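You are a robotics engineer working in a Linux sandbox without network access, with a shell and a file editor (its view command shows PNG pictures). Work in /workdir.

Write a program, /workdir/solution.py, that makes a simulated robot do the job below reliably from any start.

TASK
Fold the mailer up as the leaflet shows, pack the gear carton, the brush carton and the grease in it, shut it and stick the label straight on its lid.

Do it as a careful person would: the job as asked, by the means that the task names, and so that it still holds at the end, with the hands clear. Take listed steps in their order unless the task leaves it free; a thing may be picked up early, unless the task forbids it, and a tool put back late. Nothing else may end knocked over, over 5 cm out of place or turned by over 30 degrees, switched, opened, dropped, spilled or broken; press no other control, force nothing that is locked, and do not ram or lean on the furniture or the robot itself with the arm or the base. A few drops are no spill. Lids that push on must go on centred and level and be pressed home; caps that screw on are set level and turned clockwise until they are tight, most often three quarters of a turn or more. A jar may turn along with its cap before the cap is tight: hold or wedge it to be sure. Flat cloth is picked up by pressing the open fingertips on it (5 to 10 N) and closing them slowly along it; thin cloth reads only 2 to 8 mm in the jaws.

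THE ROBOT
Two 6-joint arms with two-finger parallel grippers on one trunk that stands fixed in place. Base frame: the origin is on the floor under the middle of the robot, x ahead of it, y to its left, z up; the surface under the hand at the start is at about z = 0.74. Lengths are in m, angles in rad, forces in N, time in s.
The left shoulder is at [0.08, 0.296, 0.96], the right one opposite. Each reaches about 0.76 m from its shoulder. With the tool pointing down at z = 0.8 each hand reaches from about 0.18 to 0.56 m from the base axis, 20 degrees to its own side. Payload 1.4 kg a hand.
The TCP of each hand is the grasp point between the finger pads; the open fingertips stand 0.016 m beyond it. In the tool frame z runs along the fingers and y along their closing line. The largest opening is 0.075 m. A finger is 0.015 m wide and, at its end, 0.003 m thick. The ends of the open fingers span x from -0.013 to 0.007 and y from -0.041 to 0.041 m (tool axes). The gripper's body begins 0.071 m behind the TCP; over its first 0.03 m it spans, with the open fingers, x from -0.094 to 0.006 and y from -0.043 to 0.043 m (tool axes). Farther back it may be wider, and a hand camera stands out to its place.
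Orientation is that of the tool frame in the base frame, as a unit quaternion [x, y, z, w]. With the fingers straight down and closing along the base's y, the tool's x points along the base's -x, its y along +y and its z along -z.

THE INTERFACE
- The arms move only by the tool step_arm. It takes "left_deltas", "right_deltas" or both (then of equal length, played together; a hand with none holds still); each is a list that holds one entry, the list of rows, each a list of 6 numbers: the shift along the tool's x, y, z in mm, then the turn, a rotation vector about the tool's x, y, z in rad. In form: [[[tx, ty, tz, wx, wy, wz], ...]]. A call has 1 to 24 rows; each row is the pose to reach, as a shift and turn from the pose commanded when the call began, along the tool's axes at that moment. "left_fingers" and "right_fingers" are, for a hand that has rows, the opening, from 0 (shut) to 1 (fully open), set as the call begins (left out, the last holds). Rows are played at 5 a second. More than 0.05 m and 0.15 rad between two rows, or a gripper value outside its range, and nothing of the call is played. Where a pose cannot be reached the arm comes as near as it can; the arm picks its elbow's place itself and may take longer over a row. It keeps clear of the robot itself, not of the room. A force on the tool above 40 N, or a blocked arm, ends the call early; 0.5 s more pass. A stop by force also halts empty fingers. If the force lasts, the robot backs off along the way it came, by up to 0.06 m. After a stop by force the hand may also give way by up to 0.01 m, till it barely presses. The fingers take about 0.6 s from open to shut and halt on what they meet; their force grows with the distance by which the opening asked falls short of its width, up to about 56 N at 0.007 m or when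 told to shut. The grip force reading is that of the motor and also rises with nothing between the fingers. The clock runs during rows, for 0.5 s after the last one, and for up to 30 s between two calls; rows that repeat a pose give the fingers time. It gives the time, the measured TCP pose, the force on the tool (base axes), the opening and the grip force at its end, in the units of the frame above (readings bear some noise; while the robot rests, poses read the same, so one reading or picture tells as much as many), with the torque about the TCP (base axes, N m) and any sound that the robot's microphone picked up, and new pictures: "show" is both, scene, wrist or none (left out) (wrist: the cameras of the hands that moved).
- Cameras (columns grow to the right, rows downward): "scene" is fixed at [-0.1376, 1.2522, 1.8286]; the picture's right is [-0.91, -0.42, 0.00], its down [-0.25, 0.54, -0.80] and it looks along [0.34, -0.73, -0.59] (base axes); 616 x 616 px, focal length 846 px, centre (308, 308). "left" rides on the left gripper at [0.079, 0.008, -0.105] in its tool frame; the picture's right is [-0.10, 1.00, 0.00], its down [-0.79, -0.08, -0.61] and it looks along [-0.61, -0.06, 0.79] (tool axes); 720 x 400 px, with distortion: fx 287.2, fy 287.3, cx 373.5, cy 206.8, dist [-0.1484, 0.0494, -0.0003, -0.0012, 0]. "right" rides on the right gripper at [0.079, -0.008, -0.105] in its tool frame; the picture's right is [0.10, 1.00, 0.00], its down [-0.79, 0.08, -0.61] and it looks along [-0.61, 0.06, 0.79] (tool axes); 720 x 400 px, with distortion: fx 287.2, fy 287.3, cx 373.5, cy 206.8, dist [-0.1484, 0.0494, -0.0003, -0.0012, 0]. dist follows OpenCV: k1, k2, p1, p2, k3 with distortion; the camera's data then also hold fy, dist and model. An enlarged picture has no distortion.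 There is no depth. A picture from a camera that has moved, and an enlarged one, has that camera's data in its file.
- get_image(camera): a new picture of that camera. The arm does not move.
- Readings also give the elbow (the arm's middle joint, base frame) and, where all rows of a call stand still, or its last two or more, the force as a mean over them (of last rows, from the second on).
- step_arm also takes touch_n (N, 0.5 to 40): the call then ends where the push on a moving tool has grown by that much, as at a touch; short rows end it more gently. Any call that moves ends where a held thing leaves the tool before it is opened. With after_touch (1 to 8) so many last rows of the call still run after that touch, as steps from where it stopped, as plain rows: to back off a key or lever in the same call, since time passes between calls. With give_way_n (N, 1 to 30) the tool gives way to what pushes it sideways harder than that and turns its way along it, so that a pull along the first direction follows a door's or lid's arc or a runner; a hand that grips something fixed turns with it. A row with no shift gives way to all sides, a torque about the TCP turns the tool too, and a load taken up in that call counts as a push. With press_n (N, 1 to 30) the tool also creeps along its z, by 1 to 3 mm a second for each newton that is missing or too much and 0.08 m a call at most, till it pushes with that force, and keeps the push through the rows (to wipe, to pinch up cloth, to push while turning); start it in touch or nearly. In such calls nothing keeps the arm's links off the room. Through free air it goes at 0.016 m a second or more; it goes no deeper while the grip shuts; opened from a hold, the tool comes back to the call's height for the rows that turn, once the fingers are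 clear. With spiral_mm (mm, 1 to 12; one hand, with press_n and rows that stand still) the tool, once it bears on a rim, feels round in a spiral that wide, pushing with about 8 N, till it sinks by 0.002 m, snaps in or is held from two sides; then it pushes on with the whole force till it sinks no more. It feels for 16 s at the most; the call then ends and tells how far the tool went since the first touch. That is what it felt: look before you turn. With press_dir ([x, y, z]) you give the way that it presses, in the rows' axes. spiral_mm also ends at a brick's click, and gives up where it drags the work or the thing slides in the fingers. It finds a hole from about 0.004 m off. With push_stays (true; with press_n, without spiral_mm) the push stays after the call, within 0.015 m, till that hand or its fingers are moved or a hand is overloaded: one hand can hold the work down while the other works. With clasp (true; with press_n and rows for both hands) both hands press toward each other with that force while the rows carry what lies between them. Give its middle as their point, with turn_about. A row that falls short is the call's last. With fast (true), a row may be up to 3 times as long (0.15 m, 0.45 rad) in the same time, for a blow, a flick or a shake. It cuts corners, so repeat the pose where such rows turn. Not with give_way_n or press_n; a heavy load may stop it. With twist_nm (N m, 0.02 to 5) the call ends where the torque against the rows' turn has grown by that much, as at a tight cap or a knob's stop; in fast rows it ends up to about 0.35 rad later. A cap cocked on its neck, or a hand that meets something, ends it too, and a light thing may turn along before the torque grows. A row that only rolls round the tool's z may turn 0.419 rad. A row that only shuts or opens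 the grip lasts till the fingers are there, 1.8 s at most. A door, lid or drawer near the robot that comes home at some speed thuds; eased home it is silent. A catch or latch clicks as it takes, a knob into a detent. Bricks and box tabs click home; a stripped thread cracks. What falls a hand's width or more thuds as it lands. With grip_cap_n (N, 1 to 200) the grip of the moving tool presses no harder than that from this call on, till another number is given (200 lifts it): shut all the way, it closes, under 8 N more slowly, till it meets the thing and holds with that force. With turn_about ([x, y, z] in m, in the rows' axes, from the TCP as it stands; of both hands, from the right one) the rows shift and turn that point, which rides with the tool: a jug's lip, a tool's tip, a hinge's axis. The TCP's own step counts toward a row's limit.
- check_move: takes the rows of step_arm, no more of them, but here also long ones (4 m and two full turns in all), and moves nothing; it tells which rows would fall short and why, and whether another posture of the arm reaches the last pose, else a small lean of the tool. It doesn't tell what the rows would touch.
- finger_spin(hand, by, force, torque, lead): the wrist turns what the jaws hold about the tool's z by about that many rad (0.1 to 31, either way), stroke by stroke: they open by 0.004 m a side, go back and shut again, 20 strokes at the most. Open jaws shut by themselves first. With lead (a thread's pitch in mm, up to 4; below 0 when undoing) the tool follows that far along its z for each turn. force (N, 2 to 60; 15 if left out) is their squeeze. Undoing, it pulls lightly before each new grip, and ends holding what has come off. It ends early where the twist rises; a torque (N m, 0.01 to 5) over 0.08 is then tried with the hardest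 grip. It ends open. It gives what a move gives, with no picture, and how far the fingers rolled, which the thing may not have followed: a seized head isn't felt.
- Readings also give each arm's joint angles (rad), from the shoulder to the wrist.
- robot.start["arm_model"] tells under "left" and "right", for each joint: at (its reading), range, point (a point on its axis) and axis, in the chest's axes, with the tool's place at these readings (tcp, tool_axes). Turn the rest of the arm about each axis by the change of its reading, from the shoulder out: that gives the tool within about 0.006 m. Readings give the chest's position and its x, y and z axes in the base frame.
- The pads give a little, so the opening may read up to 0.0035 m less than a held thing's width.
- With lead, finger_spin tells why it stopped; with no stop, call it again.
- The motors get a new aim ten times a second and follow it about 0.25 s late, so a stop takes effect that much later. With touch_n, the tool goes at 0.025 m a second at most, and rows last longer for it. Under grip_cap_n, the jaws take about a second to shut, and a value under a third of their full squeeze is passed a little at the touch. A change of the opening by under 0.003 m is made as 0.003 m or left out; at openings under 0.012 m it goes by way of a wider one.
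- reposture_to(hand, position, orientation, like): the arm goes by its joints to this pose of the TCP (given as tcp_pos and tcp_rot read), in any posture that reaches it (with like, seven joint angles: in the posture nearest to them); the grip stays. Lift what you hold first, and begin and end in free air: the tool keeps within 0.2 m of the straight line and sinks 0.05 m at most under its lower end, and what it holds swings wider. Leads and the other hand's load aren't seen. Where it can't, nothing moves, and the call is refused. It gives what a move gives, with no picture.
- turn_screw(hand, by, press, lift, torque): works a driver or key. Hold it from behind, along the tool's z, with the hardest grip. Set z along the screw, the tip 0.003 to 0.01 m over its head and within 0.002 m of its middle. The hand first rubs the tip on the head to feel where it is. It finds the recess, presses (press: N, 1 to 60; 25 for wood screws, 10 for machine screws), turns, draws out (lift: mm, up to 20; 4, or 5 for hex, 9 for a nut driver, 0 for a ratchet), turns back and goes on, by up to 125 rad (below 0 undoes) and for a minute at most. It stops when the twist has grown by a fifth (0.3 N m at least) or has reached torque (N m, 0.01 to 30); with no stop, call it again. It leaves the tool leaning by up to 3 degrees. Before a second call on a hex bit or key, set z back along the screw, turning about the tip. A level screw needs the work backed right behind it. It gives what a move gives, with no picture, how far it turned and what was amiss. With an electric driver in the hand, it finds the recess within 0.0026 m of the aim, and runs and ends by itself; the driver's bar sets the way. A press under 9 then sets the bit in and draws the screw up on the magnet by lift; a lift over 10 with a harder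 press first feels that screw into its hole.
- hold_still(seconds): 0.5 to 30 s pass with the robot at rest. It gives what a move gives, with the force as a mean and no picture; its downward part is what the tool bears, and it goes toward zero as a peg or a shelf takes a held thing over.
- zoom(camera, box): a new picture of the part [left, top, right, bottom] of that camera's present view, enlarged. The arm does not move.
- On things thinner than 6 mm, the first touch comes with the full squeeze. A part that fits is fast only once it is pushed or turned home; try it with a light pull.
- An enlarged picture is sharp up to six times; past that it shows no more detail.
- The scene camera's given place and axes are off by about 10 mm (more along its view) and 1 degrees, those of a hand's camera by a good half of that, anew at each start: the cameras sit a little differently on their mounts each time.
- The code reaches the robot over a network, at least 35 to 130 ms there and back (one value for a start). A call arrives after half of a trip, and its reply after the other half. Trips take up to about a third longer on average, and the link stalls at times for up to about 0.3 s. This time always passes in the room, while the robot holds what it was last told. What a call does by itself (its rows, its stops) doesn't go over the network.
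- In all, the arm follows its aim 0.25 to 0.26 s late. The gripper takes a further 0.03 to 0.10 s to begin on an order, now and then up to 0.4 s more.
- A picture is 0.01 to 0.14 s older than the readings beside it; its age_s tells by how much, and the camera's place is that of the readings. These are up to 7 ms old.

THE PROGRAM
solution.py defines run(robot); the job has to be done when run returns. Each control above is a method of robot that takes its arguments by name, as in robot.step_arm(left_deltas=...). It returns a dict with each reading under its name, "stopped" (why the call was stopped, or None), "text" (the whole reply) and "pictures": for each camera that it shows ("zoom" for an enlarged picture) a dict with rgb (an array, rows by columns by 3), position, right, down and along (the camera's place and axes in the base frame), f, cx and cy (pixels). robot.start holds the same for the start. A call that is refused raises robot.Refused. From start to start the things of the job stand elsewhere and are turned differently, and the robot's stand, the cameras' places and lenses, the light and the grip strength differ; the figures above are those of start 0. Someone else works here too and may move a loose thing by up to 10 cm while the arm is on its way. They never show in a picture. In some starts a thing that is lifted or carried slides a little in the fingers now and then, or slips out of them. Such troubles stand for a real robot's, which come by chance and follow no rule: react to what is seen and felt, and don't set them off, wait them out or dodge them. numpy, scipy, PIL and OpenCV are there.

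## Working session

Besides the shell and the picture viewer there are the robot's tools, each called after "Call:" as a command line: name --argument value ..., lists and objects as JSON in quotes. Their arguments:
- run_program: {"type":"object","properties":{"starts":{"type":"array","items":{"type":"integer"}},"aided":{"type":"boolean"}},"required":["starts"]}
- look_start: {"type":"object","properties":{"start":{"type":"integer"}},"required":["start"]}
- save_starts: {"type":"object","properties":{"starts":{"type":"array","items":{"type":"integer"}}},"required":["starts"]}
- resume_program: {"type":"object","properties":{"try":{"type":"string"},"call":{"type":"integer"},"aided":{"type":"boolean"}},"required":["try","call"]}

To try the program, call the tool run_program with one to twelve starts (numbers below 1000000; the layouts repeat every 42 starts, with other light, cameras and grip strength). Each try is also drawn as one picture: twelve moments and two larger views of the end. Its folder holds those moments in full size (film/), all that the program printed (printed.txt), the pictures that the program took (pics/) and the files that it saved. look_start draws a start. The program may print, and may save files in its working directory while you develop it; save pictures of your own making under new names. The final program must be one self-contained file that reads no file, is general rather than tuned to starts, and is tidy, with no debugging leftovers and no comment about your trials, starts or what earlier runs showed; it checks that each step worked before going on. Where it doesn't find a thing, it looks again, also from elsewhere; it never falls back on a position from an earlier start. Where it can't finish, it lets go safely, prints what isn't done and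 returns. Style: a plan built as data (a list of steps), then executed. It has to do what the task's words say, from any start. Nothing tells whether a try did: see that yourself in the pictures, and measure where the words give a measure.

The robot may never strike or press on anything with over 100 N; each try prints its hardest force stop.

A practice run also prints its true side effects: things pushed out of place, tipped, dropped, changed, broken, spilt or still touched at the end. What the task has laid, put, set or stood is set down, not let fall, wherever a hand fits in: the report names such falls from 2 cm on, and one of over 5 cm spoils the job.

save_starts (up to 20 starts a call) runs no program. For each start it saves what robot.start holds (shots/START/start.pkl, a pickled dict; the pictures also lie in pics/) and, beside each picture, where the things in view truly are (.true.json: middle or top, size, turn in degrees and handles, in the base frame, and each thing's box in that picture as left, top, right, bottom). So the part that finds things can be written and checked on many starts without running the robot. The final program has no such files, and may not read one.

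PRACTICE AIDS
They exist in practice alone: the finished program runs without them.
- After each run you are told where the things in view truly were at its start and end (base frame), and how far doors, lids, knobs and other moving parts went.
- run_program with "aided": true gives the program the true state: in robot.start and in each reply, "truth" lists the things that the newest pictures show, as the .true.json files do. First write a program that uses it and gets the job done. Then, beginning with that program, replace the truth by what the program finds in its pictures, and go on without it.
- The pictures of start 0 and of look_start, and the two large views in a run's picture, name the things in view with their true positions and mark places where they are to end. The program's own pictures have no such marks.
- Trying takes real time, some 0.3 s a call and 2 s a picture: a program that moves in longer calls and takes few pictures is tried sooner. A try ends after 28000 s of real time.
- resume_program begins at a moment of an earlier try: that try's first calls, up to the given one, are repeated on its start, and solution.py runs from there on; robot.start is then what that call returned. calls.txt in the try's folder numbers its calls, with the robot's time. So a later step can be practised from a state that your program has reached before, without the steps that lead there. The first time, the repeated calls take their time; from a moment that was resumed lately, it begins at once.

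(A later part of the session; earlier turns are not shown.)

```bash
cd /workdir; wc -l src/*; cat src/d_arm.py
```

```text
   119 src/a_math.py
   129 src/b_card.py
   153 src/c_view.py
   312 src/d_arm.py
   157 src/e_body.py
   259 src/f_hand.py
   393 src/g_moves.py
   186 src/h_rehearse.py
    87 src/hh_grasp.py
   127 src/i_route.py
   166 src/j_pilot.py
   116 src/k_things.py
   220 src/l_fit.py
   350 src/m_job.py
    87 src/n_survey.py
   332 src/o_plan.py
  3193 total


# ---------------------------------------------------------------- the arms and their errors
# The motors' readings miss the real hand by millimetres and degrees. Each arm gets a model of that:
# joint offsets, sag, small shifts of each joint's axis and of the camera, fitted to pictures of the blank.

TIP = pose([-0.001, 0, 0.016])
DEG = np.pi / 180
ERROR_MEAN = np.r_[np.zeros(6), np.array([0, 0.03, 0.015, 0.28, 0.46, 0]) * DEG,
                   0, 0, -0.002, 0, -0.85 * DEG, 0, np.zeros(36)]
ERROR_SPREAD = np.r_[0.01, 0.01, 0.012, 0.06, 0.035, 0.045, np.array([1e-3, 0.02, 0.02, 0.06, 0.08, 1e-3]) * DEG,
                     0.014, 0.005, 0.003, 0.004, 0.005, 0.01,
                     np.ravel([[shift * MM] * 3 + [6e-4] * 3 for shift in (0.3, 1.8, 2.2, 0.5, 0.6)]),
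                     [0.0045] * 3, [0.004] * 3]
PLAY = np.array([0, 0, 0, 0.1, 0.07, 0]) * DEG
STIFFNESS = np.array([80.0, 80, 80, 10, 10, 10])
FRICTION = np.array([0.13, 0.23, 0.18, 0.1, 0.25, 0.18]) * DEG
NO_PUSH = np.zeros(3)


class Failed(Exception):
    """A step did not work out."""


class Hopeless(Failed):
    """A step did not work out, and another try would do no good."""


class Arm:
    def __init__(self, name, start):
        self.name = name
        self.side = 1 if name == "left" else -1
        chest = pose(start["chest position"], turn(rotvec(np.array(start["chest axes"]).T)))
        self.chain = Chain(start["arm_model"][name], chest)
        self.real = Chain(start["arm_model"][name], chest)
        self.linkage, self.read_linkage = Linkage(self.chain), Linkage(self.chain)
        self.take_reading(start)
        self.mount = inverse(self.read) @ View(start["pictures"][name]).frame
        self.set_errors(ERROR_MEAN.copy())
        self.resync()
        self.unsure = False

    def take_reading(self, reply):
        rotation = Rotation.from_quat(reply[self.name + "_tcp_rot"]).as_matrix()
        self.read = pose(reply[self.name + "_tcp_pos"], rotation)
        self.q = self.chain.solve(self.read, np.array(reply[self.name + "_joint angles"])[self.chain.used])[0]
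        self.width = reply[self.name + "_gripper_width"]

    def resync(self):
        """Take the present pose for the commanded one."""
        self.q_command, self.lead = self.q, np.zeros(6)
        self.orders = self.read, self.q, self.q, self.lead, self.tip, NO_PUSH

    @property
    def orders(self):
        return self.command, self.q_command, self.q_aim, self.lead, self.aim, self.push

    @orders.setter
    def orders(self, orders):
        self.command, self.q_command, self.q_aim, self.lead, self.aim, self.push = orders

    def set_errors(self, errors):
        self.errors = errors
        frame = np.eye(4)
        for k, (point, axis) in enumerate(zip(self.chain.point, self.chain.axis)):
            frame = frame @ pose(point) @ nudge(errors[12 + 6 * k:18 + 6 * k]) @ pose(-point)
            self.real.point[k], self.real.axis[k] = apply(frame, point), frame[:3, :3] @ axis
            if k == 0:
                self.linkage.stray = frame
            frame = frame @ hinge(point, axis, errors[k])
        self.real.tool = frame @ self.chain.tool @ TIP
        self.camera = inverse(TIP) @ self.mount @ nudge(errors[-6:])

    def weight_torques(self, q):
        tool, points, axes = self.chain.forward(q)
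        centres = [(points[k] + points[k + 1]) / 2 for k in (1, 2, 3)] + [points[5], apply(tool, [-0.04, 0, -0.1])]
        torques = np.zeros(6)
        for k, (centre, mass) in enumerate(zip(centres, (1.2, 1.0, 0.45, 0.4, 0.7)), 2):
            lever = centre - points[:k]
            torques[:k] -= 9.81 * mass * (axes[:k, 0] * lever[:, 1] - axes[:k, 1] * lever[:, 0])
        return torques

    def sag(self, q):
        torques = self.weight_torques(q)
        return self.errors[6:12] * torques + PLAY * np.tanh(torques / 0.05)

    def tip_at(self, q):
        """Real pose of the fingertips' middle for these joint readings."""
        return self.real.forward(q + self.sag(q))[0]

    @property
    def strain(self):
        """The joints' torques against what the hand touches."""
        return STIFFNESS * (self.q_command - self.lead - self.q)

    @property
    def tip(self):
        return self.tip_at(self.q - self.errors[6:12] * self.strain)

    @property
    def posture(self):
        """The real joint angles."""
        return self.q + self.errors[:6] + self.sag(self.q)

    def levers(self, q):
        """Joint torques for each newton at the fingertips."""
        tool, points, axes = self.chain.forward(q)
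        return np.cross(axes, apply(tool, TIP[:3, 3]) - points)

    @property
    def force(self):
        """The force with which the fingertips push, from the joints' give."""
        weights = 1 / (STIFFNESS * FRICTION.clip(0.2 * DEG))
        return np.linalg.lstsq(self.levers(self.q) * weights[:, None], self.strain * weights, rcond=None)[0]

    def joints_for(self, tip, near):
        """Joint readings that bring the real fingertips to this pose, and their margin to the joints' ends."""
        q, margin = self.real.solve(tip, near)
        return q - self.sag(q), margin

    def order(self, q, push):
        """The next orders, the tool pose to command first, leading the joints by their friction and by their give under the push."""
        self.lead = np.clip(self.lead + 2 * (q - self.q_aim), -FRICTION, FRICTION)
        self.q_aim, self.aim, self.push = q, self.tip_at(q), push
        self.q_command = q + self.lead + (1 / STIFFNESS + self.errors[6:12]) * (self.levers(q) @ push)
        self.command = self.chain.forward(self.q_command)[0]
        return self.orders

    def camera_model(self, q):
        """The real camera pose, with its derivatives (in its own axes) by the errors and by the joints."""
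        tip, points, axes = self.real.forward(q + self.sag(q))
        frame = tip @ self.camera
        back, lever = frame[:3, :3].T, frame[:3, 3] - points
        joints = np.vstack([back @ np.cross(axes, lever).T, back @ axes.T])
        columns = [joints, joints * self.weight_torques(q)]
        link = np.eye(3)
        for k in range(6):
            columns.append(np.block([[back @ link, back @ np.cross(link.T, lever[k]).T],
                                     [np.zeros((3, 3)), back @ link]]))
            link = turn(axes[k] * (q[k] - self.chain.at[k] + self.errors[k])) @ link
        return frame, np.hstack(columns + [np.eye(6)]), joints


class Survey:
    """Fits both arms' errors, the scene camera's pose and the blank's places to all sightings of the flat blank."""

    def __init__(self, arms, scene_frame):
        self.arms, self.given = arms, scene_frame
        self.scene_error = np.zeros(6)
        self.places, self.sightings = [], []

    @property
    def scene(self):
        return self.given @ nudge(self.scene_error)

    def blank(self, index=-1):
        return flat_pose(*self.places[index], BENCH + CARD / 2)

    def new_place(self, frame):
        self.places.append(np.r_[frame[:2, 3], heading(frame)])

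    def add(self, camera, in_box, covariance):
        q = self.arms[camera].q.copy() if camera in HANDS else None
        self.sightings.append((camera, q, len(self.places) - 1, in_box, covariance))

    def solve(self, rounds=3):
        n = len(ERROR_MEAN)
        slots = {"left": slice(0, n), "right": slice(n, 2 * n), "scene": slice(2 * n, 2 * n + 6)}
        spread = np.r_[ERROR_SPREAD, ERROR_SPREAD, [0.01] * 3, [0.012] * 3, np.ones(3 * len(self.places))]
        for _ in range(rounds):
            x = np.r_[self.arms["left"].errors, self.arms["right"].errors, self.scene_error, np.ravel(self.places)]
            normal = np.diag(spread ** -2)
            pull = normal @ (np.r_[ERROR_MEAN, ERROR_MEAN, np.zeros(6), np.ravel(self.places)] - x)
            for camera, q, place, in_box, covariance in self.sightings:
                jacobian = np.zeros((6, len(x)))
                noise = covariance + np.diag([3e-4] * 3 + [6e-4] * 3) ** 2
                if camera == "scene":
                    frame, jacobian[:, slots[camera]] = self.scene, np.eye(6)
                else:
                    frame, jacobian[:, slots[camera]], joints = self.arms[camera].camera_model(q)
                    noise = noise + (joints * (np.array([1.6, 0.4, 0.1, 0.7, 0.4, 0.3]) * 1e-3) ** 2) @ joints.T
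                blank, back = self.blank(place), frame[:3, :3].T
                first = 2 * n + 6 + 3 * place
                jacobian[:3, first:first + 2] = -back[:, :2]
                jacobian[:, first + 2] = -np.r_[back @ np.cross(UP, frame[:3, 3] - blank[:3, 3]), back @ UP]
                error = twist(inverse(frame) @ blank @ in_box)
                weight = np.linalg.inv(noise)
                if len(self.sightings) > 8 and np.linalg.norm(error[:3]) < 0.015:
                    weight /= 1 + error @ weight @ error / 40
                normal += jacobian.T @ weight @ jacobian
                pull += jacobian.T @ weight @ error
            x += np.linalg.solve(normal, pull)
            for name in HANDS:
                self.arms[name].set_errors(x[slots[name]])
            self.scene_error, self.places = x[slots["scene"]], list(x[2 * n + 6:].reshape(-1, 3))
        self.covariance = np.linalg.inv(normal)
        for arm in self.arms.values():
            arm.aim = arm.tip_at(arm.q_aim)


def tool_axes(facing, lean=0.0, towards=0.0):
    """Fingers down with the camera looking to the heading facing, then the tips leant out to a heading (degrees)."""
    upright = turn(UP * facing * DEG) @ np.diag([-1.0, 1.0, -1.0])
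    return turn(np.array([np.sin(towards * DEG), -np.cos(towards * DEG), 0]) * lean * DEG) @ upright


def waypoints(path):
    """A path as a list of (pose, push)."""
    return [point if isinstance(point, tuple) else (point, NO_PUSH)
            for point in (path if isinstance(path, list) else [path])]


class Rig:
    """The robot, driven by real fingertip poses."""

    def __init__(self, robot):
        self.robot = robot
        self.arms = {name: Arm(name, robot.start) for name in HANDS}
        self.reply, self.clicks = robot.start, 0

    def note(self, reply):
        self.reply = reply
        self.clicks += reply["text"].count("click")
        for arm in self.arms.values():
            arm.take_reading(reply)
        return reply

    def look(self, camera):
        return View(self.robot.get_image(camera=camera)["pictures"][camera])

    def zoom(self, camera, box):
        return View(self.robot.zoom(camera=camera, box=[int(v) for v in box])["pictures"]["zoom"])

    def rows(self, paths, pace):
        """Each hand's joints and push, row by row, with a pause at sharp corners, which the arms would cut."""
        paths = {name: waypoints(path) for name, path in paths.items()}
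        last = {name: (self.arms[name].aim, self.arms[name].push) for name in paths}
        joints = {name: self.arms[name].q_aim for name in paths}
        rows, speeds = [], {name: np.zeros(3) for name in paths}
        for k in range(max(len(path) for path in paths.values())):
            goal = {name: path[min(k, len(path) - 1)] for name, path in paths.items()}
            count = 1
            for name in paths:
                step = twist(inverse(last[name][0]) @ goal[name][0])
                needs = (np.linalg.norm(step[:3]) / pace, np.linalg.norm(step[3:]) / min(0.11, 10 * pace),
                         np.linalg.norm(goal[name][1] - last[name][1]) / 2.5)
                count = max(count, int(np.ceil(max(needs) - 0.05)))
            before, speeds = speeds, {name: (goal[name][0] - last[name][0])[:3, 3] / count for name in paths}
            if any(np.linalg.norm(old) > 0.011 and old @ new < 0.7 * np.linalg.norm(old) * np.linalg.norm(new)
                   for old, new in zip(before.values(), speeds.values())):
                rows.append(rows[-1])
            for share in np.arange(1, count + 1) / count:
                row = {}
                for name in paths:
                    (a, push_a), (b, push_b) = last[name], goal[name]
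                    joints[name], margin = self.arms[name].joints_for(blend(a, b, share), joints[name])
                    if margin < 0.03:
                        raise Failed(f"the {name} hand can't reach {np.round(b[:3, 3], 3)}")
                    row[name] = joints[name], push_a + share * (push_b - push_a)
                rows.append(row)
            last = goal
        return rows

    def move(self, paths, pace=0.03, fingers=None, rest=1, carrying=False, **options):
        """Follow lists of fingertip poses, each with a push if need be, at pace metres a row.
        Card that brushes both fingers passes for a held thing; unless carrying, its leaving stops nothing."""
        rows, brushes = self.rows(paths, pace), 4
        rows += [rows[-1]] * rest
        for name, width in (fingers or {}).items():
            options[name + "_fingers"] = float(np.clip(width / 0.075, 0, 1))
        while rows:
            size = int(np.ceil(len(rows) / np.ceil(len(rows) / 24)))
            orders = {name: [self.arms[name].orders] + [self.arms[name].order(*row[name]) for row in rows[:size]] for name in paths}
            for name, (first, *others) in orders.items():
                deltas = [twist(inverse(first[0]) @ order[0]) for order in others]
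                options[name + "_deltas"] = [np.round(np.array(deltas) / [MM, MM, MM, 1, 1, 1], 5).tolist()]
            reply = self.note(self.robot.step_arm(**options))
            stop, short = reply["stopped"], dict(re.findall(r"(\w+) hand out of reach.*?row (\d+)", reply["text"]))
            for arm in self.arms.values():
                arm.unsure |= bool(stop or short)
            if short and not stop:
                for name in paths:
                    self.arms[name].orders = orders[name][min(map(int, short.values())) - (name in short)]
                if any(np.abs(self.arms[name].q_aim - q).max() > 0.02 for name, (q, _) in rows[-1].items()):
                    raise Failed(f"the {min(short)} hand fell short of its path")
                break
            if stop:
                idle = {name: (arm.aim, arm.push) for name, arm in self.arms.items() if name not in paths}
                for arm in self.arms.values():
                    arm.resync()
                row = re.search(r"row (\d+)", stop)
                if carrying or not row or "left the tool" not in stop or not brushes:
                    raise Failed(stop)
                size, brushes = max(int(row.group(1)) - 1, 0), brushes - 1
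                goal = {name: (self.arms[name].tip_at(q), push) for name, (q, push) in rows[size].items()}
                self.move({**goal, **idle}, 0.02, rest=0)
            rows = rows[size:]
        return reply

    def wait(self, seconds):
        self.note(self.robot.hold_still(seconds=seconds))

    def settle(self, name, target, push):
        """Bring a hand onto the target in spite of the joints' friction: along its push, if it has one."""
        arm = self.arms[name]
        for _ in range(3):
            miss = (target - arm.tip)[:3, 3]
            if push.any():
                miss = unit(push) * np.clip(miss @ unit(push), -0.006, 0.006)
            if np.linalg.norm(miss) < 0.8 * MM:
                break
            self.move({name: (pose(arm.aim[:3, 3] + miss, target[:3, :3]), push)}, 0.007)
```

```bash
cd /workdir; cat src/g_moves.py src/f_hand.py
```

```text
# ---------------------------------------------------------------- folding the walls

def over_finger(under, away, then):
    """The holder lifts its end of the blank, a finger goes under it, and the floor is pressed on the bench again."""
    grip, lean = BRIDGES[0].tip, hinge(np.array([-0.215, 0, 0]), [0, 1, 0], -5.7 * DEG)
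    brace = then[1] * [-1, -1, 0]
    return [Move({WORKER: [raised(away, 80), raised(away, 25)]}, fingers={WORKER: 0.0}), Move({HOLDER: grip}, rest=0),
            Move({HOLDER: lean @ grip}, 0.005, lean=lean, span=Bridge.span),
            Move({WORKER: [away, under]}, 0.007),
            Move({HOLDER: [(grip, brace), (grip, brace + press(11))], WORKER: then}, 0.004, lean=np.eye(4))]


def lift_front_moves(angles, peak=78):
    """The finger wedges the wall up by its edge; twice, since a fresh crease is stiff."""
    contact = ("front", (62, -104), (62, -113), {0: (90, 25, -38)})
    path = arc(angles, "front", contact, 28, peak, 3.0, 2.0)
    back = slack(arc(angles, "front", contact, peak - 6, spring_back(peak) - 15))
    under = shifted(path[0][0], 0, -7, 0)
    away = shifted(under, 0, -22, 0)
    lift = over_finger(under, away, path[0])
    return lift + [Move({WORKER: path[1:]}, 0.006, card={"front": 40}, dwell=1), Move({WORKER: back + [away]}, 0.01)] \
        + lift[1:] + [Move({WORKER: path[1:]}, 0.006, card={"front": peak}, dwell=1),
                      Move({WORKER: back + [shifted(back[-1], 0, -15, 50)]}, 0.012, card={"front": spring_back(peak - 14)})]


def front_moves(angles, peak=148):
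    """The finger's flank pushes the wall's edge until the wall is steep, then the fingertips press it down."""
    contact = ("front", (45, -104), (45, -113), {30: (90, 30, -22), 100: (90, 30, -5)})
    path = arc(angles, "front", contact, angles["front"], peak, 2.6, 3.0)
    first = shifted(path[0][0], 0, -8, -2)
    back = slack(arc(angles, "front", contact, peak - 6, spring_back(peak) - 15))
    return [Move({WORKER: [raised(first, 70), raised(first, 8), first]}, fingers={WORKER: 0.0}),
            Move({WORKER: [path[0][0]] + path[:2]}, 0.005), Move({WORKER: path[2:4]}, 0.006),
            Move({WORKER: path[4:8]}, 0.006, card={"front": 85}),
            Move({WORKER: path[8:]}, 0.007, card={"front": peak}, exact=True, dwell=3),
            Move({WORKER: back + [raised(back[-1], 50)]}, 0.015, card={"front": spring_back(peak)})]


BACK_STANCES = {27: (0, 10, 55), 90: (30, 10, 30), 150: (50, 0, 20)}
TUCK_CONTACT = ("tuck", (55, 242), (77, 242), BACK_STANCES)


def lifting_tuck(angles, last, x=55, inward=0.7):
    """Path that swings the back wall up by the tuck flap, with a push that keeps the finger under the flap.
    The steeper the flap, the lower the fingertips aim, so that its round corner stays above them."""
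    path = []
    for back in np.linspace(angles["back"], last, int(np.ceil((last - angles["back"]) / 8)) + 1):
        y = np.interp(back, (27, 60), (241, 228))
        path += arc({**angles, "lid": 9}, "back", ("tuck", (x, y), (77, y), BACK_STANCES), back, back, 1.2)
    return [(tip, push + [-inward, 0, 0]) for tip, push in path]


def lift_back_moves(angles, peak=68):
    """The wall is lifted so far that the lid's weight can't rock the blank back."""
    under = hand_at(62, 242, 6, BACK_STANCES[27])
    back = slack(arc(angles, "back", TUCK_CONTACT, peak, spring_back(peak) - 18))
    return over_finger(under, shifted(under, 38, 0, 0), (under, np.array([-0.7, 0, 0.5]))) \
        + [Move({WORKER: lifting_tuck({**angles, "back": 4}, peak)}, 0.014, card={"back": peak}, dwell=1),
           Move({WORKER: back + [shifted(back[-1], 50, 0, 15)]}, 0.025, card={"back": spring_back(peak - 10)})]


def back_moves(angles, peak=150):
    """The finger lifts the tuck flap from its side, slides down the lid and presses the wall."""
    now, stances = angles["back"], BACK_STANCES
    wall = ("back", (50, 102), (50, 102), stances)
    first = arc(angles, "back", TUCK_CONTACT, now - 7, now - 7)[0][0]
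    away = shifted(first, 62, 0, 3)
    rise = lifting_tuck({**angles, "back": min(now, 55)}, 90, 36, 0.5)
    over = [arc({**angles, "lid": 3}, "back", ("lid", (50, y), (82, 222), stances), angle, angle, force)[0]
            for y, angle, force in ((185, 112, 1.0), (170, 124, 1.1), (145, 130, 1.4), (120, 133, 2.0))]
    over += arc(angles, "back", wall, 135, 135, 3.0) + arc(angles, "back", wall, peak, peak, 14)
    back = slack(arc(angles, "back", wall, peak - 6, 125))
    back += slack(arc(angles, "back", ("lid", (50, 185), (82, 222), stances), 112, spring_back(peak) - 15))
    return [Move({WORKER: [raised(away, 60), away, first]}, fingers={WORKER: 0.0}),
            Move({WORKER: rise[:3]}, 0.012), Move({WORKER: rise[3:5]}, 0.012), Move({WORKER: rise[5:]}, 0.016, card={"back": 92}),
            Move({WORKER: over[:-1]}, 0.014, card={"back": 140}),
            Move({WORKER: over[-1]}, 0.014, card={"back": peak}, dwell=3),
            Move({WORKER: back}, 0.02, card={"back": spring_back(peak)}, rest=0),
            Move({WORKER: shifted(back[-1], 60, 0, 20)}, 0.02)]


def ear_moves(angles, end, peak=161):
    """Push an ear round from its outer face, far enough for it to spring back to square."""
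    ear, sign = f"right {end} ear", 1 if end == "back" else -1
    stances = {0: (0, 30, 40), 70: (0, 32, 30), 120: (0, 45, 30)} if end == "back" else {0: (100, 45, 0)}
    contact = (ear, (133, 78 * sign), (133, 92 * sign), stances)
    path = arc(angles, ear, contact, angles[ear], peak, 1.0)
    back = slack(arc(angles, ear, contact, peak - 8, 135 if end == "back" else spring_back(peak) - 25))
    first = shifted(path[0][0], 0, 9 * sign, 0)
    if end == "back":
        way_in = [shifted(first, 60, -25, 70), shifted(first, 45, 0, 25), shifted(first, 25, 0, 3)]
    else:
        way_in = [raised(first, 70)]
    return [Move({WORKER: way_in + [first]}, 0.02, fingers={WORKER: 0.0}),
            Move({WORKER: path}, 0.008, card={ear: peak}, exact=True, dwell=2),
            Move({WORKER: back + [raised(back[-1], 55)]}, 0.012,
                 card={"right front ear": angles["right front ear"], ear: spring_back(peak)})]


def square_back_moves(angles, peak=93):
    """Folding the ears leaves the back wall leaning; a push on the lid's wing stands it up again."""
    contact = ("right wing", (115, 178), (130, 178), {0: (10, 25, 48)})
    path = arc({**angles, "lid": 6, "right wing": 6}, "back", contact, angles["back"], peak, 0.8)
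    first = slack(arc(angles, "back", contact, angles["back"] - 8, angles["back"] - 8))[0]
    last = slack(arc(angles, "back", contact, 76, 76))[0]
    return [Move({WORKER: [shifted(first, 60, -50, 30), shifted(first, 45, 0, 15), first]}, fingers={WORKER: 0.0}),
            Move({WORKER: path}, 0.014, card={"back": peak}, exact=True),
            Move({WORKER: [last, shifted(last, 50, 0, 15)]}, 0.012, card={"back": 87})]


SIDE_CONTACT = ("right inner", (190, -10), (212, -10), {15: (0, 25, 40), 50: (0, 30, 42), 90: (0, 38, 22)})
ROLLED = {"right outer": 90, "right top": 82, "right inner": 98}
LOCKED = {**ROLLED, "right front ear": 90, "right back ear": 90}


def raise_side_moves(angles):
    """The holder tips the box back so that a finger gets under the side flap's end and swings it upright."""
    grip, give = WALL_PINCH.tip, 0 if angles["left inner"] > 45 else 12
    tipped = [tilted(HALF_DEPTH, -24 * share) @ hinge(np.array([0, -HALF_DEPTH * MM, 0]), [1, 0, 0], give * share * DEG) @ grip
              for share in (0, 0.5, 1)]
    path = arc(angles, "right outer", SIDE_CONTACT, 14, 97, 0.9, 0.4)
    back = slack(arc(angles, "right outer", SIDE_CONTACT, 85, 35))
    under = hand_at(198, -26, 7, (0, 25, 42))
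    away = shifted(under, 36, 0, 0)
    return [Move({WORKER: [raised(away, 100), raised(away, 50)]}, fingers={WORKER: 0.0}),
            Move({HOLDER: tipped}, 0.006, lean=tilted(HALF_DEPTH, -24)),
            Move({WORKER: [away, under]}, 0.01),
            Move({HOLDER: [tipped[2], tipped[1], raised(grip, 2)], WORKER: [under, raised(under, 5), path[0]]}, 0.005,
                 card={"right outer": 14}, lean=np.eye(4)),
            Move({HOLDER: (grip, press(8))}),
            Move({WORKER: path}, 0.014, card={"right outer": 97}, dwell=2),
            Move({WORKER: back + [shifted(back[-1], 15, 0, 60)]}, 0.025, card={"right outer": 50})]


def astride(width, roll=0):
    return hand_at(96.5 - width / 2, -6, 20, (0, 38, roll), (3, 0))


def rolled(roll):
    top = min(0.7 * roll, 88)
    return {"right outer": 91, "right top": top, "right inner": roll - top}


def rolling(roll, width=52, reach=191):
    """One open fingertip on the inner wall, which is rolled over by so many degrees."""
    frame = panel_frames(rolled(roll))["right inner"]
    x, _, z = apply(frame, np.array([reach, 0, -1.4]) * MM) / MM + [0, 0, 1.4]
    tip = hand_at(x + np.interp(roll, (60, 110), (2.5, 0)), -6, z, (0, 38, np.interp(roll, (0, 70), (22, 0))), (3, width / 2))
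    return tip, np.interp(roll, (0, 40), (1, 2.2)) * frame[:3, 2] if roll < 125 else press(2.5)


def roll_flap_moves(angles):
    """One finger stands the side flap up and rolls its inner wall over."""
    roll = angles["right top"] + angles["right inner"]
    if roll < 30:
        rise = arc({**angles, **rolled(0)}, "right outer", SIDE_CONTACT, min(angles["right outer"], 55) - 7, 91, 0.8)
    else:
        rise = arc(angles, "right outer", SIDE_CONTACT[:3] + ({0: (0, 38, 10)},), min(angles["right outer"], 80) - 7, 91, 0.8)
    rise = [(tip @ pose([0, -0.026, 0]), push) for tip, push in rise]
    first, rolls = rise[0][0], np.linspace(10 if roll < 30 else roll, 100, 10)
    return [Move({WORKER: [shifted(first, 45, 0, 45), shifted(first, 25, 0, 15), first]}, fingers={WORKER: 0.052}, grip_cap_n=200),
            Move({WORKER: rise}, 0.014, card={"right outer": 91})] \
        + [Move({WORKER: [rolling(roll) for roll in part]}, 0.007, card=rolled(part[-1])) for part in (rolls[:5], rolls[5:])]


def catch_roll_moves(angles):
    """A rolled wall that has sprung open is stood up from outside, with the other finger beyond its edge."""
    def outside(outer):
        x, _, z = apply(panel_frames({"right outer": outer})["right outer"], np.array([142, 0, -1.4]) * MM) / MM
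        return hand_at(x + 8 * np.cos(outer * DEG), -6, z, (0, 38, 0), (3, -37))

    now = min(angles["right outer"], 90)
    first = shifted(outside(now), 4, 0, 0)
    return [Move({WORKER: [raised(first, 60), first]}, 0.012, {WORKER: 0.074}, grip_cap_n=200),
            Move({WORKER: [(outside(outer), np.array([-1.2, 0, 0])) for outer in np.linspace(now, 91, 5)]}, 0.006, card=rolled(117)),
            Move({WORKER: shifted(outside(91), 7, 0, 0)}, 0.003, {WORKER: 0.06})]


def lock_side_moves(angles):
    """The fingers shut gently on the rolled wall, so that its tabs drop into their slots."""
    roll, grip = angles["right top"] + angles["right inner"], astride(12)
    if angles["right outer"] > 75 and roll > 110:
        moves = [Move({WORKER: [raised(grip, 95), raised(grip, 50)]}, fingers={WORKER: 0.036}, grip_cap_n=200),
                 Move({WORKER: grip}, 0.008)]
    else:
        moves = roll_flap_moves(angles) if roll < 95 else catch_roll_moves(angles)
        moves += [Move({WORKER: rolling(*stage)}, 0.005, {WORKER: stage[1] * MM})
                  for stage in ((120, 48, 195), (138, 42, 200), (152, 36, 206))]
        moves += [Move({WORKER: (astride(27), press(1))}, 0.003, {WORKER: 0.027})]
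    return moves + [Move({WORKER: (astride(23), press(1))}, 0.003, {WORKER: 0.023}),
                    Move({WORKER: (astride(19), press(1))}, 0.003, {WORKER: 0.019}, ROLLED, clicks=2),
                    Move({WORKER: astride(14)}, 0.003, {WORKER: 0.014}, clicks=2),
                    Move({WORKER: (grip, press(2))}, fingers={WORKER: 0.0}, clicks=2, grip_cap_n=20, rest=4)] \
        + [Move({WORKER: (astride(12, -roll), press(4))}, 0.004, clicks=2) for roll in (4, 8, 12)] \
        + [Move({WORKER: grip}, 0.01, {WORKER: 0.024}, grip_cap_n=200, rest=2),
           Move({WORKER: [raised(grip, 54), raised(grip, 80)]}, 0.015)]


def click_side_moves():
    """A press on the top of the rolled wall drives its tabs home."""
    top = hand_at(87.5, 0, 62, (0, 38, 0), CORNER)
    return [Move({WORKER: [raised(top, 45), raised(top, 8)]}, 0.012, {WORKER: 0.003}, exact=True, rest=3),
            Move({WORKER: top}, 0.003)] \
        + [Move({WORKER: (top, press(force))}, 0.005, clicks=2, rest=2) for force in (5, 9)] \
        + [Move({WORKER: [raised(top, 4), raised(top, 50)]}, 0.02)]


# ---------------------------------------------------------------- packing

def opening_for(width):
    return min(width + 0.032, 0.075)


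def hover_move(grasp, width):
    return Move({WORKER: raised(grasp, 70)}, fingers={WORKER: opening_for(width)}, grip_cap_n=200, rest=2)


def pick_moves(grasp, width):
    return [Move({WORKER: raised(grasp, 35)}, rest=0), Move({WORKER: grasp}, 0.008),
            Move({WORKER: grasp}, fingers={WORKER: 0.0}, span=(width - 0.007, width + 0.003), grip_cap_n=18, rest=6),
            Move({WORKER: [raised(grasp, 15), raised(grasp, 35)]}, 0.015, span=(width - 0.007, width + 0.003), carrying=True)]


def put_moves(grasp, width, rise):
    return [Move({WORKER: [raised(grasp, rise), raised(grasp, 15)]}, 0.02, carrying=True),
            Move({WORKER: (grasp, press(1))}, 0.004, carrying=True),
            Move({WORKER: grasp}, fingers={WORKER: width + 0.008}, grip_cap_n=200, rest=2),
            Move({WORKER: [raised(grasp, 25), raised(grasp, max(rise, 60))]}, 0.015)]


# ---------------------------------------------------------------- wings, tuck flap and lid

# The lid stays this far down only with its flap in the box, where the flap hangs behind the front wall unseen.
HELD_SHUT = 62
WINGS_IN = {"left wing": 90, "right wing": 90}


def lid_angles(lid):
    return {"lid": lid, **({"tuck": 177 - lid} if lid >= HELD_SHUT else {})}


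def wing_moves(angles, peak=158):
    """Push a wing round from behind, far enough for it to spring back to about square."""
    wing = "right wing"
    contact = (wing, (121, 181), (130, 181), {0: (90, 45, 0), 90: (75, 45, -12), 150: (55, 50, -15)})
    path = arc(angles, wing, contact, angles[wing], peak, 1.8)
    back = slack(arc(angles, wing, contact, peak - 8, spring_back(peak) - 25))
    first = shifted(path[0][0], 0, 10, 0)
    return [Move({WORKER: [shifted(first, 60, -30, 20), shifted(first, 45, 0, 10), first]}, 0.02, {WORKER: 0.0}),
            Move({WORKER: path}, 0.008, card={wing: peak}, exact=True, dwell=2),
            Move({WORKER: back + [shifted(back[-1], 50, -20, 20)]}, 0.012, card={wing: spring_back(peak)})]


def bend_tuck_moves(angles, peak=74):
    rest = spring_back(peak)
    return [Move({HOLDER: [(TUCK_PINCH.bent(bend), press(3)) for bend in np.linspace(0, peak, 9)]}, 0.012,
                 card={"tuck": peak}, dwell=2),
            Move({HOLDER: [TUCK_PINCH.bent(bend) for bend in np.linspace(peak, rest, 5)]}, 0.012, card={"tuck": rest})]
< truncated lines 261-345 >
... skew):
    """The lower finger goes under the label's free end and bends it up at the feeder's edge while the jaws shut."""
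    def lifting(bend, width):
        cos, sin = np.cos(slope * DEG), np.sin(slope * DEG)
        return label_pinch(OVERHANG * (1 - np.cos(bend * DEG)) + GRIPPED * cos + width / 2 * sin,
                           OVERHANG * np.sin(bend * DEG) - GRIPPED * sin + width / 2 * cos, slope, skew)

    width = max(24.0, (6 + GRIPPED * np.sin(slope * DEG)) / np.cos(slope * DEG))
    away, pinch = shifted(lifting(0, width), 0, -30, 0), lifting(slope, 0)
    stages = np.linspace((0, width), (slope / 2, 12), int(np.ceil((width - 12) / 8)) + 1)[1:]
    return [Move({WORKER: [raised(away, 30), away]}, fingers={WORKER: width * MM}, grip_cap_n=200),
            Move({WORKER: lifting(0, width)}, 0.005),
            *(Move({WORKER: lifting(bend, opening)}, 0.003, {WORKER: opening * MM}) for bend, opening in stages),
            Move({WORKER: lifting(slope, 12)}, 0.003),
            Move({WORKER: pinch}, 0.01, {WORKER: 0.0}, rest=4),
            Move({WORKER: shifted(pinch, 0, 3, 10)}, 0.003),
            Move({WORKER: shifted(pinch, 0, 10, 33)}, 0.004),
            Move({WORKER: shifted(pinch, 0, 10, 78)}, 0.005, {WORKER: 0.0})]


def lay_label_moves(place, side, skew, slope=48):
    """Set the label's far end down and lower the rest about it. The other hand then holds it on the lid,
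    while the lower finger is drawn off its glue."""
    def holding(angle, *shift):
        free = LABEL_LENGTH / MM - GRIPPED
        at = label_pinch(GRIPPED + free * (1 - np.cos(angle * DEG)) + (slope - angle) / 40, free * np.sin(angle * DEG), slope - 3, skew)
        return place @ (shifted(at @ pose([0, -0.005, 0]), *shift) if shift else at)

    touch, pin = holding(slope + 2), pose(apply(place, [0, 0.058, 0])) @ hand_at(0, 0, 1.4, (-90 * side, 30, 0), CORNER)
    aside, low = shifted(pin, -85 * side, 45, 40), max(5, -skew / 3)
    return [Move({WORKER: [raised(touch, 30), raised(touch, 10)]}, 0.02, carrying=True),
            Move({HOLDER: aside}, fingers={HOLDER: 0.024}, rest=0, carrying=True),
            Move({WORKER: [holding(angle) for angle in np.linspace(slope + 2, low, 7)]}, 0.003, carrying=True),
            Move({HOLDER: [shifted(pin, -30 * side, 0, 25), raised(pin, 12)]}, 0.012, rest=0),
            Move({HOLDER: [pin, (pin, press(5))]}, 0.004),
            Move({WORKER: holding(low, 0, 0, 0)}, fingers={WORKER: 0.01}, rest=2),
            Move({WORKER: holding(low, 0, -12, -1)}, 0.002), Move({WORKER: holding(low, 0, -30, 0)}, 0.003),
            Move({WORKER: holding(low, 0, -45, 50)}, 0.012),
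            Move({HOLDER: [pin, raised(pin, 15), aside]}, 0.012, rest=0)]


def smooth_label_moves(place):
    """Dab the label down from its far end to its near end."""
    tips = [pose(apply(place, [0, y * MM, 0])) @ hand_at(0, 0, 1.4, (0, 15, 0), CORNER) for y in (72, 56, 40, 24, 7)]
    moves = [Move({WORKER: raised(tips[0], 40)}, fingers={WORKER: 0.028})]
    for tip in tips:
        moves += [Move({WORKER: raised(tip, 10)}, 0.02, rest=0), Move({WORKER: [tip, (tip, press(4))]}, 0.005),
                  Move({WORKER: [tip, raised(tip, 10)]}, 0.01, rest=0)]
    return moves + [Move({WORKER: raised(tips[-1], 50)})]


# ---------------------------------------------------------------- moves at the box
# One hand works and the other holds. Moves are written for the box's right side, in mm in the box frame with
# z above the bench; a Cast gives them to the real hands and mirrors them for the left side.

WORKER, HOLDER = "worker", "holder"
CORNER = (6, 0)
ON_CARD = (0.0005, 0.007)
MIRROR = np.diag([-1.0, 1, 1, 1])


class Move:
    """Paths of the hands, with the pace and the options to play them by. Card and lean tell how the mailer is
    folded and tilted at their end; span is the opening that a good grip then reads. An exact move is corrected
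    till it arrives, a firm one must meet resistance, and one with clicks is left out once so many were heard.
    Taps are the offsets at which the fingertips then feel for the floor's slots."""

    def __init__(self, paths, pace=0.03, fingers=None, card=None, lean=None, dwell=0.0,
                 exact=False, firm=False, span=None, clicks=None, taps=(), **options):
        self.paths = {name: waypoints(path) for name, path in paths.items()}
        self.pace, self.fingers, self.card, self.lean, self.dwell = pace, fingers or {}, card or {}, lean, dwell
        self.exact, self.firm, self.span, self.clicks, self.taps, self.options = exact, firm, span, clicks, taps, options


class Cast(namedtuple("Cast", "worker side")):
    """The hand that works, and whether the moves are played as written (1) or mirrored (-1)."""

    def hand(self, role):
        return self.worker if role == WORKER else other_hand(self.worker)

    def angles(self, angles):
        swap = {"left": "right", "right": "left"} if self.side < 0 else {}
        return {" ".join(swap.get(word, word) for word in name.split()): angle for name, angle in angles.items()}

    def tip(self, tip):
        return tip if self.side > 0 else MIRROR @ tip @ np.diag([1.0, -1, 1, 1])

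    def moves(self, moves):
        cast = [copy(move) for move in moves]
        for move in cast:
            move.paths = {self.hand(role): [(self.tip(tip), push * [self.side, 1, 1]) for tip, push in path]
                          for role, path in move.paths.items()}
            move.fingers = {self.hand(role): width for role, width in move.fingers.items()}
            move.card = self.angles(move.card)
        return cast


CASTS = [Cast(hand, side) for hand in HANDS for side in (1, -1)]


def _shut_fingers():
    """Points on the shut fingers in the fingertip frame."""
    sections = np.array([(0, -5, 6, 2.5), (30, -36, 8, 6), (48, -52, 8, 14), (66, -95, 8, 24), (87, -95, 8, 24)])
    points = []
    for up in np.r_[0:30:1.5, 30:88:4]:
        x0, x1, thick = (np.interp(up, sections[:, 0], sections[:, k]) for k in (1, 2, 3))
        points += [(x, y, -up) for x in np.linspace(x0, x1, 4) for y in (0, thick, -thick)]
    return np.array(points) * MM


SHUT_FINGERS = _shut_fingers()


def hand_axes(facing, pitch=0.0, roll=0.0):
    """Tool axes in the box frame. Facing 0 looks to the back, 90 to the left; pitch leans the fingertips
    the way the hand faces, roll to the left of that."""
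    upright = turn(UP * (90 + facing) * DEG) @ np.diag([-1.0, 1.0, -1.0])
    return upright @ turn([-roll * DEG, 0, 0]) @ turn([0, -pitch * DEG, 0])


def hand_at(x, y, z, axes, point=(0, 0)):
    """Fingertip pose in the box frame that puts this point of the fingertips at the place."""
    return pose(np.array([x, y, z]) * MM - UP * CARD / 2, hand_axes(*axes)) @ pose([-point[0] * MM, -point[1] * MM, 0])


def behind(frame, panel, spot, edge, axes):
    """Fingertip pose at which the shut fingers touch a panel's outer face. The tips aim at a spot of the flat
    pattern, or nearer to the edge beyond it where the edge would else meet the fingers high up."""
    for x, y in np.linspace(spot, edge, 30):
        tip = pose(apply(frame, [x * MM, y * MM, 0]), hand_axes(*axes))
        points = apply(inverse(frame) @ tip, SHUT_FINGERS)
        depth = np.where(_inside(PANELS[panel][3], points[:, :2] / MM), points[:, 2], -1.0)
        if SHUT_FINGERS[depth.argmax(), 2] > -23 * MM:
            break
    tip[:3, 3] -= frame[:3, 2] * (depth.max() + CARD / 2)
    return tip


def shifted(tip, x, y, z):
    return pose(np.array([x, y, z]) * MM) @ tip


def raised(tip, rise):
    return shifted(tip, 0, 0, rise)


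def press(newtons):
    return np.array([0.0, 0.0, -newtons])


def slack(path):
    return [tip for tip, _ in path]


def spring_back(peak):
    """The angle that a crease keeps after being folded to this one."""
    return 0.6 * (peak - 8)


def tilted(y, angle):
    """The box tilted about a line on the bench that runs across it."""
    return hinge(np.array([0, y * MM, -CARD / 2]), [1, 0, 0], angle * DEG)


def arc(angles, crease, contact, first, last, force=0.0, grip=0.0):
    """Path that folds a crease from one angle to another by pushing on a panel.
    While the panel is low, a push toward the crease keeps its edge from sliding down the finger."""
    panel, spot, edge, stances = contact
    path = []
    for angle in np.linspace(first, last, int(np.ceil(abs(last - first) / 8)) + 1):
        frame = panel_frames({**angles, crease: angle})[panel]
        axes = [np.interp(angle, list(stances), values) for values in zip(*stances.values())]
        inward = np.cross(frame[:3, :3] @ np.r_[PANELS[crease][2], 0], frame[:3, 2])
        push = force * frame[:3, 2] + grip * max(np.cos(angle * DEG), 0) * inward
        path.append((behind(frame, panel, spot, edge, axes), push))
    return path


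# ---------------------------------------------------------------- ways to hold the mailer

class Hold:
    """Take and leave give a hold's moves; effort is its cost to the router when it's taken just to carry."""
    roles, effort, tip = (HOLDER,), 1.0, None

    def carry(self, shifts):
        """Take the mailer through these shifts of its frame, just off the bench."""
        path = [raised(shift @ self.tip, 6) for shift in [np.eye(4)] + shifts]
        return Move({HOLDER: path + [shifts[-1] @ self.tip]}, 0.012, carrying=True)


class Bridge(Hold):
    """A pinch on the floor's card between two slots, with the fingertips' corners in the slots."""
    effort, span = 1.5, (0.031, 0.037)

    def __init__(self, x):
        self.tip = hand_at(x + 0.8, 0, 0.5, (-90, 32, 0), CORNER)

    def take(self, angles):
        down = raised(self.tip, 1.5)
        return [Move({HOLDER: [raised(down, 70), raised(down, 8)]}, fingers={HOLDER: 0.048}, grip_cap_n=200),
                Move({HOLDER: raised(down, 3)}, 0.004, taps=(-5, 0.7, 2.2, -0.8, 3.7, -2.3, 5.2, 1.4)),
                Move({HOLDER: (down, press(5))}, fingers={HOLDER: 0.0}, span=self.span, grip_cap_n=30, rest=8),
                Move({HOLDER: self.tip})]

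    def leave(self, angles):
        return [Move({HOLDER: self.tip}, fingers={HOLDER: 0.05}, grip_cap_n=200, rest=2),
                Move({HOLDER: [raised(self.tip, 10), raised(self.tip, 70)]}, 0.02)]


class Pin(Hold):
    """Both fingertips press the card on the bench; the press builds up in stages."""

    def __init__(self, tip, width):
        self.tip, self.width = tip, width

    def take(self, angles):
        return [Move({HOLDER: [raised(self.tip, 80), raised(self.tip, 8)]}, fingers={HOLDER: self.width}, grip_cap_n=200),
                Move({HOLDER: self.tip}, 0.006, rest=0)] \
            + [Move({HOLDER: (self.tip, press(force))}, 0.006, firm=True) for force in (5, 10, 15)]

    def leave(self, angles):
        return [Move({HOLDER: [self.tip, raised(self.tip, 8)]}, 0.006), Move({HOLDER: raised(self.tip, 80)})]


class WallPinch(Hold):
    """A pinch on the front wall, which stands the box firmly on the bench."""
    effort = 0.8
    tip = hand_at(-52, -HALF_DEPTH, 37, (-90, 30, 0))

    def take(self, angles):
        over = shifted(self.tip, 0, -50 * np.cos(angles["front"] * DEG), 0)
        return [Move({HOLDER: [raised(over, 80), raised(over, 30)]}, fingers={HOLDER: 0.032}, grip_cap_n=200),
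                Move({HOLDER: over}, 0.01),
                Move({HOLDER: [blend(over, self.tip, 0.5), self.tip]}, 0.002, {HOLDER: 0.0}, {"front": 90}, span=ON_CARD, rest=4),
                Move({HOLDER: (self.tip, press(8))}, 0.005)]

    def leave(self, angles):
        return [Move({HOLDER: self.tip}), Move({HOLDER: self.tip}, fingers={HOLDER: 0.028}, rest=2),
                Move({HOLDER: [raised(self.tip, 30), raised(self.tip, 80)]}, 0.02)]


class TuckPinch(Hold):
    """A pinch on the tuck flap of the upright lid."""
    tip = hand_at(-35, HALF_DEPTH, 190, (-90, 35, 0))

    def bent(self, bend):
        return self.riding({"back": 90, "lid": -bend / 8, "tuck": bend})

    def riding(self, angles):
        return panel_frames(angles)["tuck"] @ inverse(panel_frames({"back": 90})["tuck"]) @ self.tip

    def take(self, angles):
        over = pose(self.riding(angles)[:3, 3], self.tip[:3, :3])
        return [Move({HOLDER: [shifted(over, -50, 0, 35), shifted(over, -25, 0, 15)]}, fingers={HOLDER: 0.05}, grip_cap_n=200),
                Move({HOLDER: over}, 0.012),
                Move({HOLDER: [blend(over, self.tip, 0.5), self.tip]}, 0.004, {HOLDER: 0.0}, {"lid": 0, "tuck": 0},
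                     span=ON_CARD, rest=4),
                Move({HOLDER: (self.tip, press(4))}, 0.005)]

    def leave(self, angles):
        tip = self.bent(angles["tuck"] if angles["tuck"] > 15 else 0)
        return [Move({HOLDER: tip}, 0.012), Move({HOLDER: tip}, fingers={HOLDER: 0.03}, rest=2),
                Move({HOLDER: [tip @ pose([0, 0, -0.06]), shifted(tip, -90, -40, 30)]}, 0.02)]


class Backstop(Hold):
    """A finger behind the back wall, so that the box can be pushed from the front."""
    tip = hand_at(0, HALF_DEPTH + 7, 30, (-90, 30, 0), (0, -21))

    def take(self, angles):
        way = [shifted(self.tip, -150, 15, 90), shifted(self.tip, -40, 15, 30), shifted(self.tip, 0, 8, 0)]
        return [Move({HOLDER: way}, 0.02, {HOLDER: 0.042}, grip_cap_n=200), Move({HOLDER: self.tip}, 0.004)]

    def leave(self, angles):
        return [Move({HOLDER: [shifted(self.tip, 0, 12, 10), shifted(self.tip, -150, 15, 90)]}, 0.02)]

    def bracing(self, path):
        """The worker's path, with the holder pushing back from behind the box."""
        path = waypoints(path)
        return {WORKER: path, HOLDER: [(self.tip, np.array([0, -push[1], 0])) for _, push in path]}


class Clasp(Hold):
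    """Both hands' shut fingers on the ends of the closed box, to slide it."""
    roles = (WORKER, HOLDER)
    tip = hand_at(97.5, 0, 22, (0, 20, 22))

    def paths(self, stages):
        """Both hands' paths through stages of (the box's shift, mm out, mm up, squeeze)."""
        return {role: [(shift @ cast.tip(shifted(self.tip, out, 0, up)), shift[:3, 0] * -cast.side * squeeze)
                       for shift, out, up, squeeze in stages]
                for role, cast in ((WORKER, Cast("right", 1)), (HOLDER, Cast("left", -1)))}

    def take(self, angles):
        return [Move(self.paths([(np.eye(4), 25, 60, 0), (np.eye(4), 12, 0, 0)]), 0.02, {WORKER: 0.0, HOLDER: 0.0}),
                Move(self.paths([(np.eye(4), 0, 0, 0), (np.eye(4), 0, 0, 4)]), 0.005)]

    def carry(self, shifts):
        return Move(self.paths([(shift, 0, 0, 4) for shift in shifts]), 0.008)

    def leave(self, angles):
        return [Move(self.paths([(np.eye(4), 0, 0, 0), (np.eye(4), 15, 0, 0), (np.eye(4), 25, 60, 0)]), 0.012)]


BRIDGES = [Bridge(86), Bridge(-86)]
FLOOR_PIN = Pin(hand_at(-30, 29, 3, (-90, 35, 0), CORNER), 0.044)
FLAP_PIN = Pin(hand_at(-190, 0, 3, (0, 15, 0), CORNER), 0.036)
WALL_PINCH, TUCK_PINCH, BACKSTOP, CLASP = WallPinch(), TuckPinch(), Backstop(), Clasp()
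```

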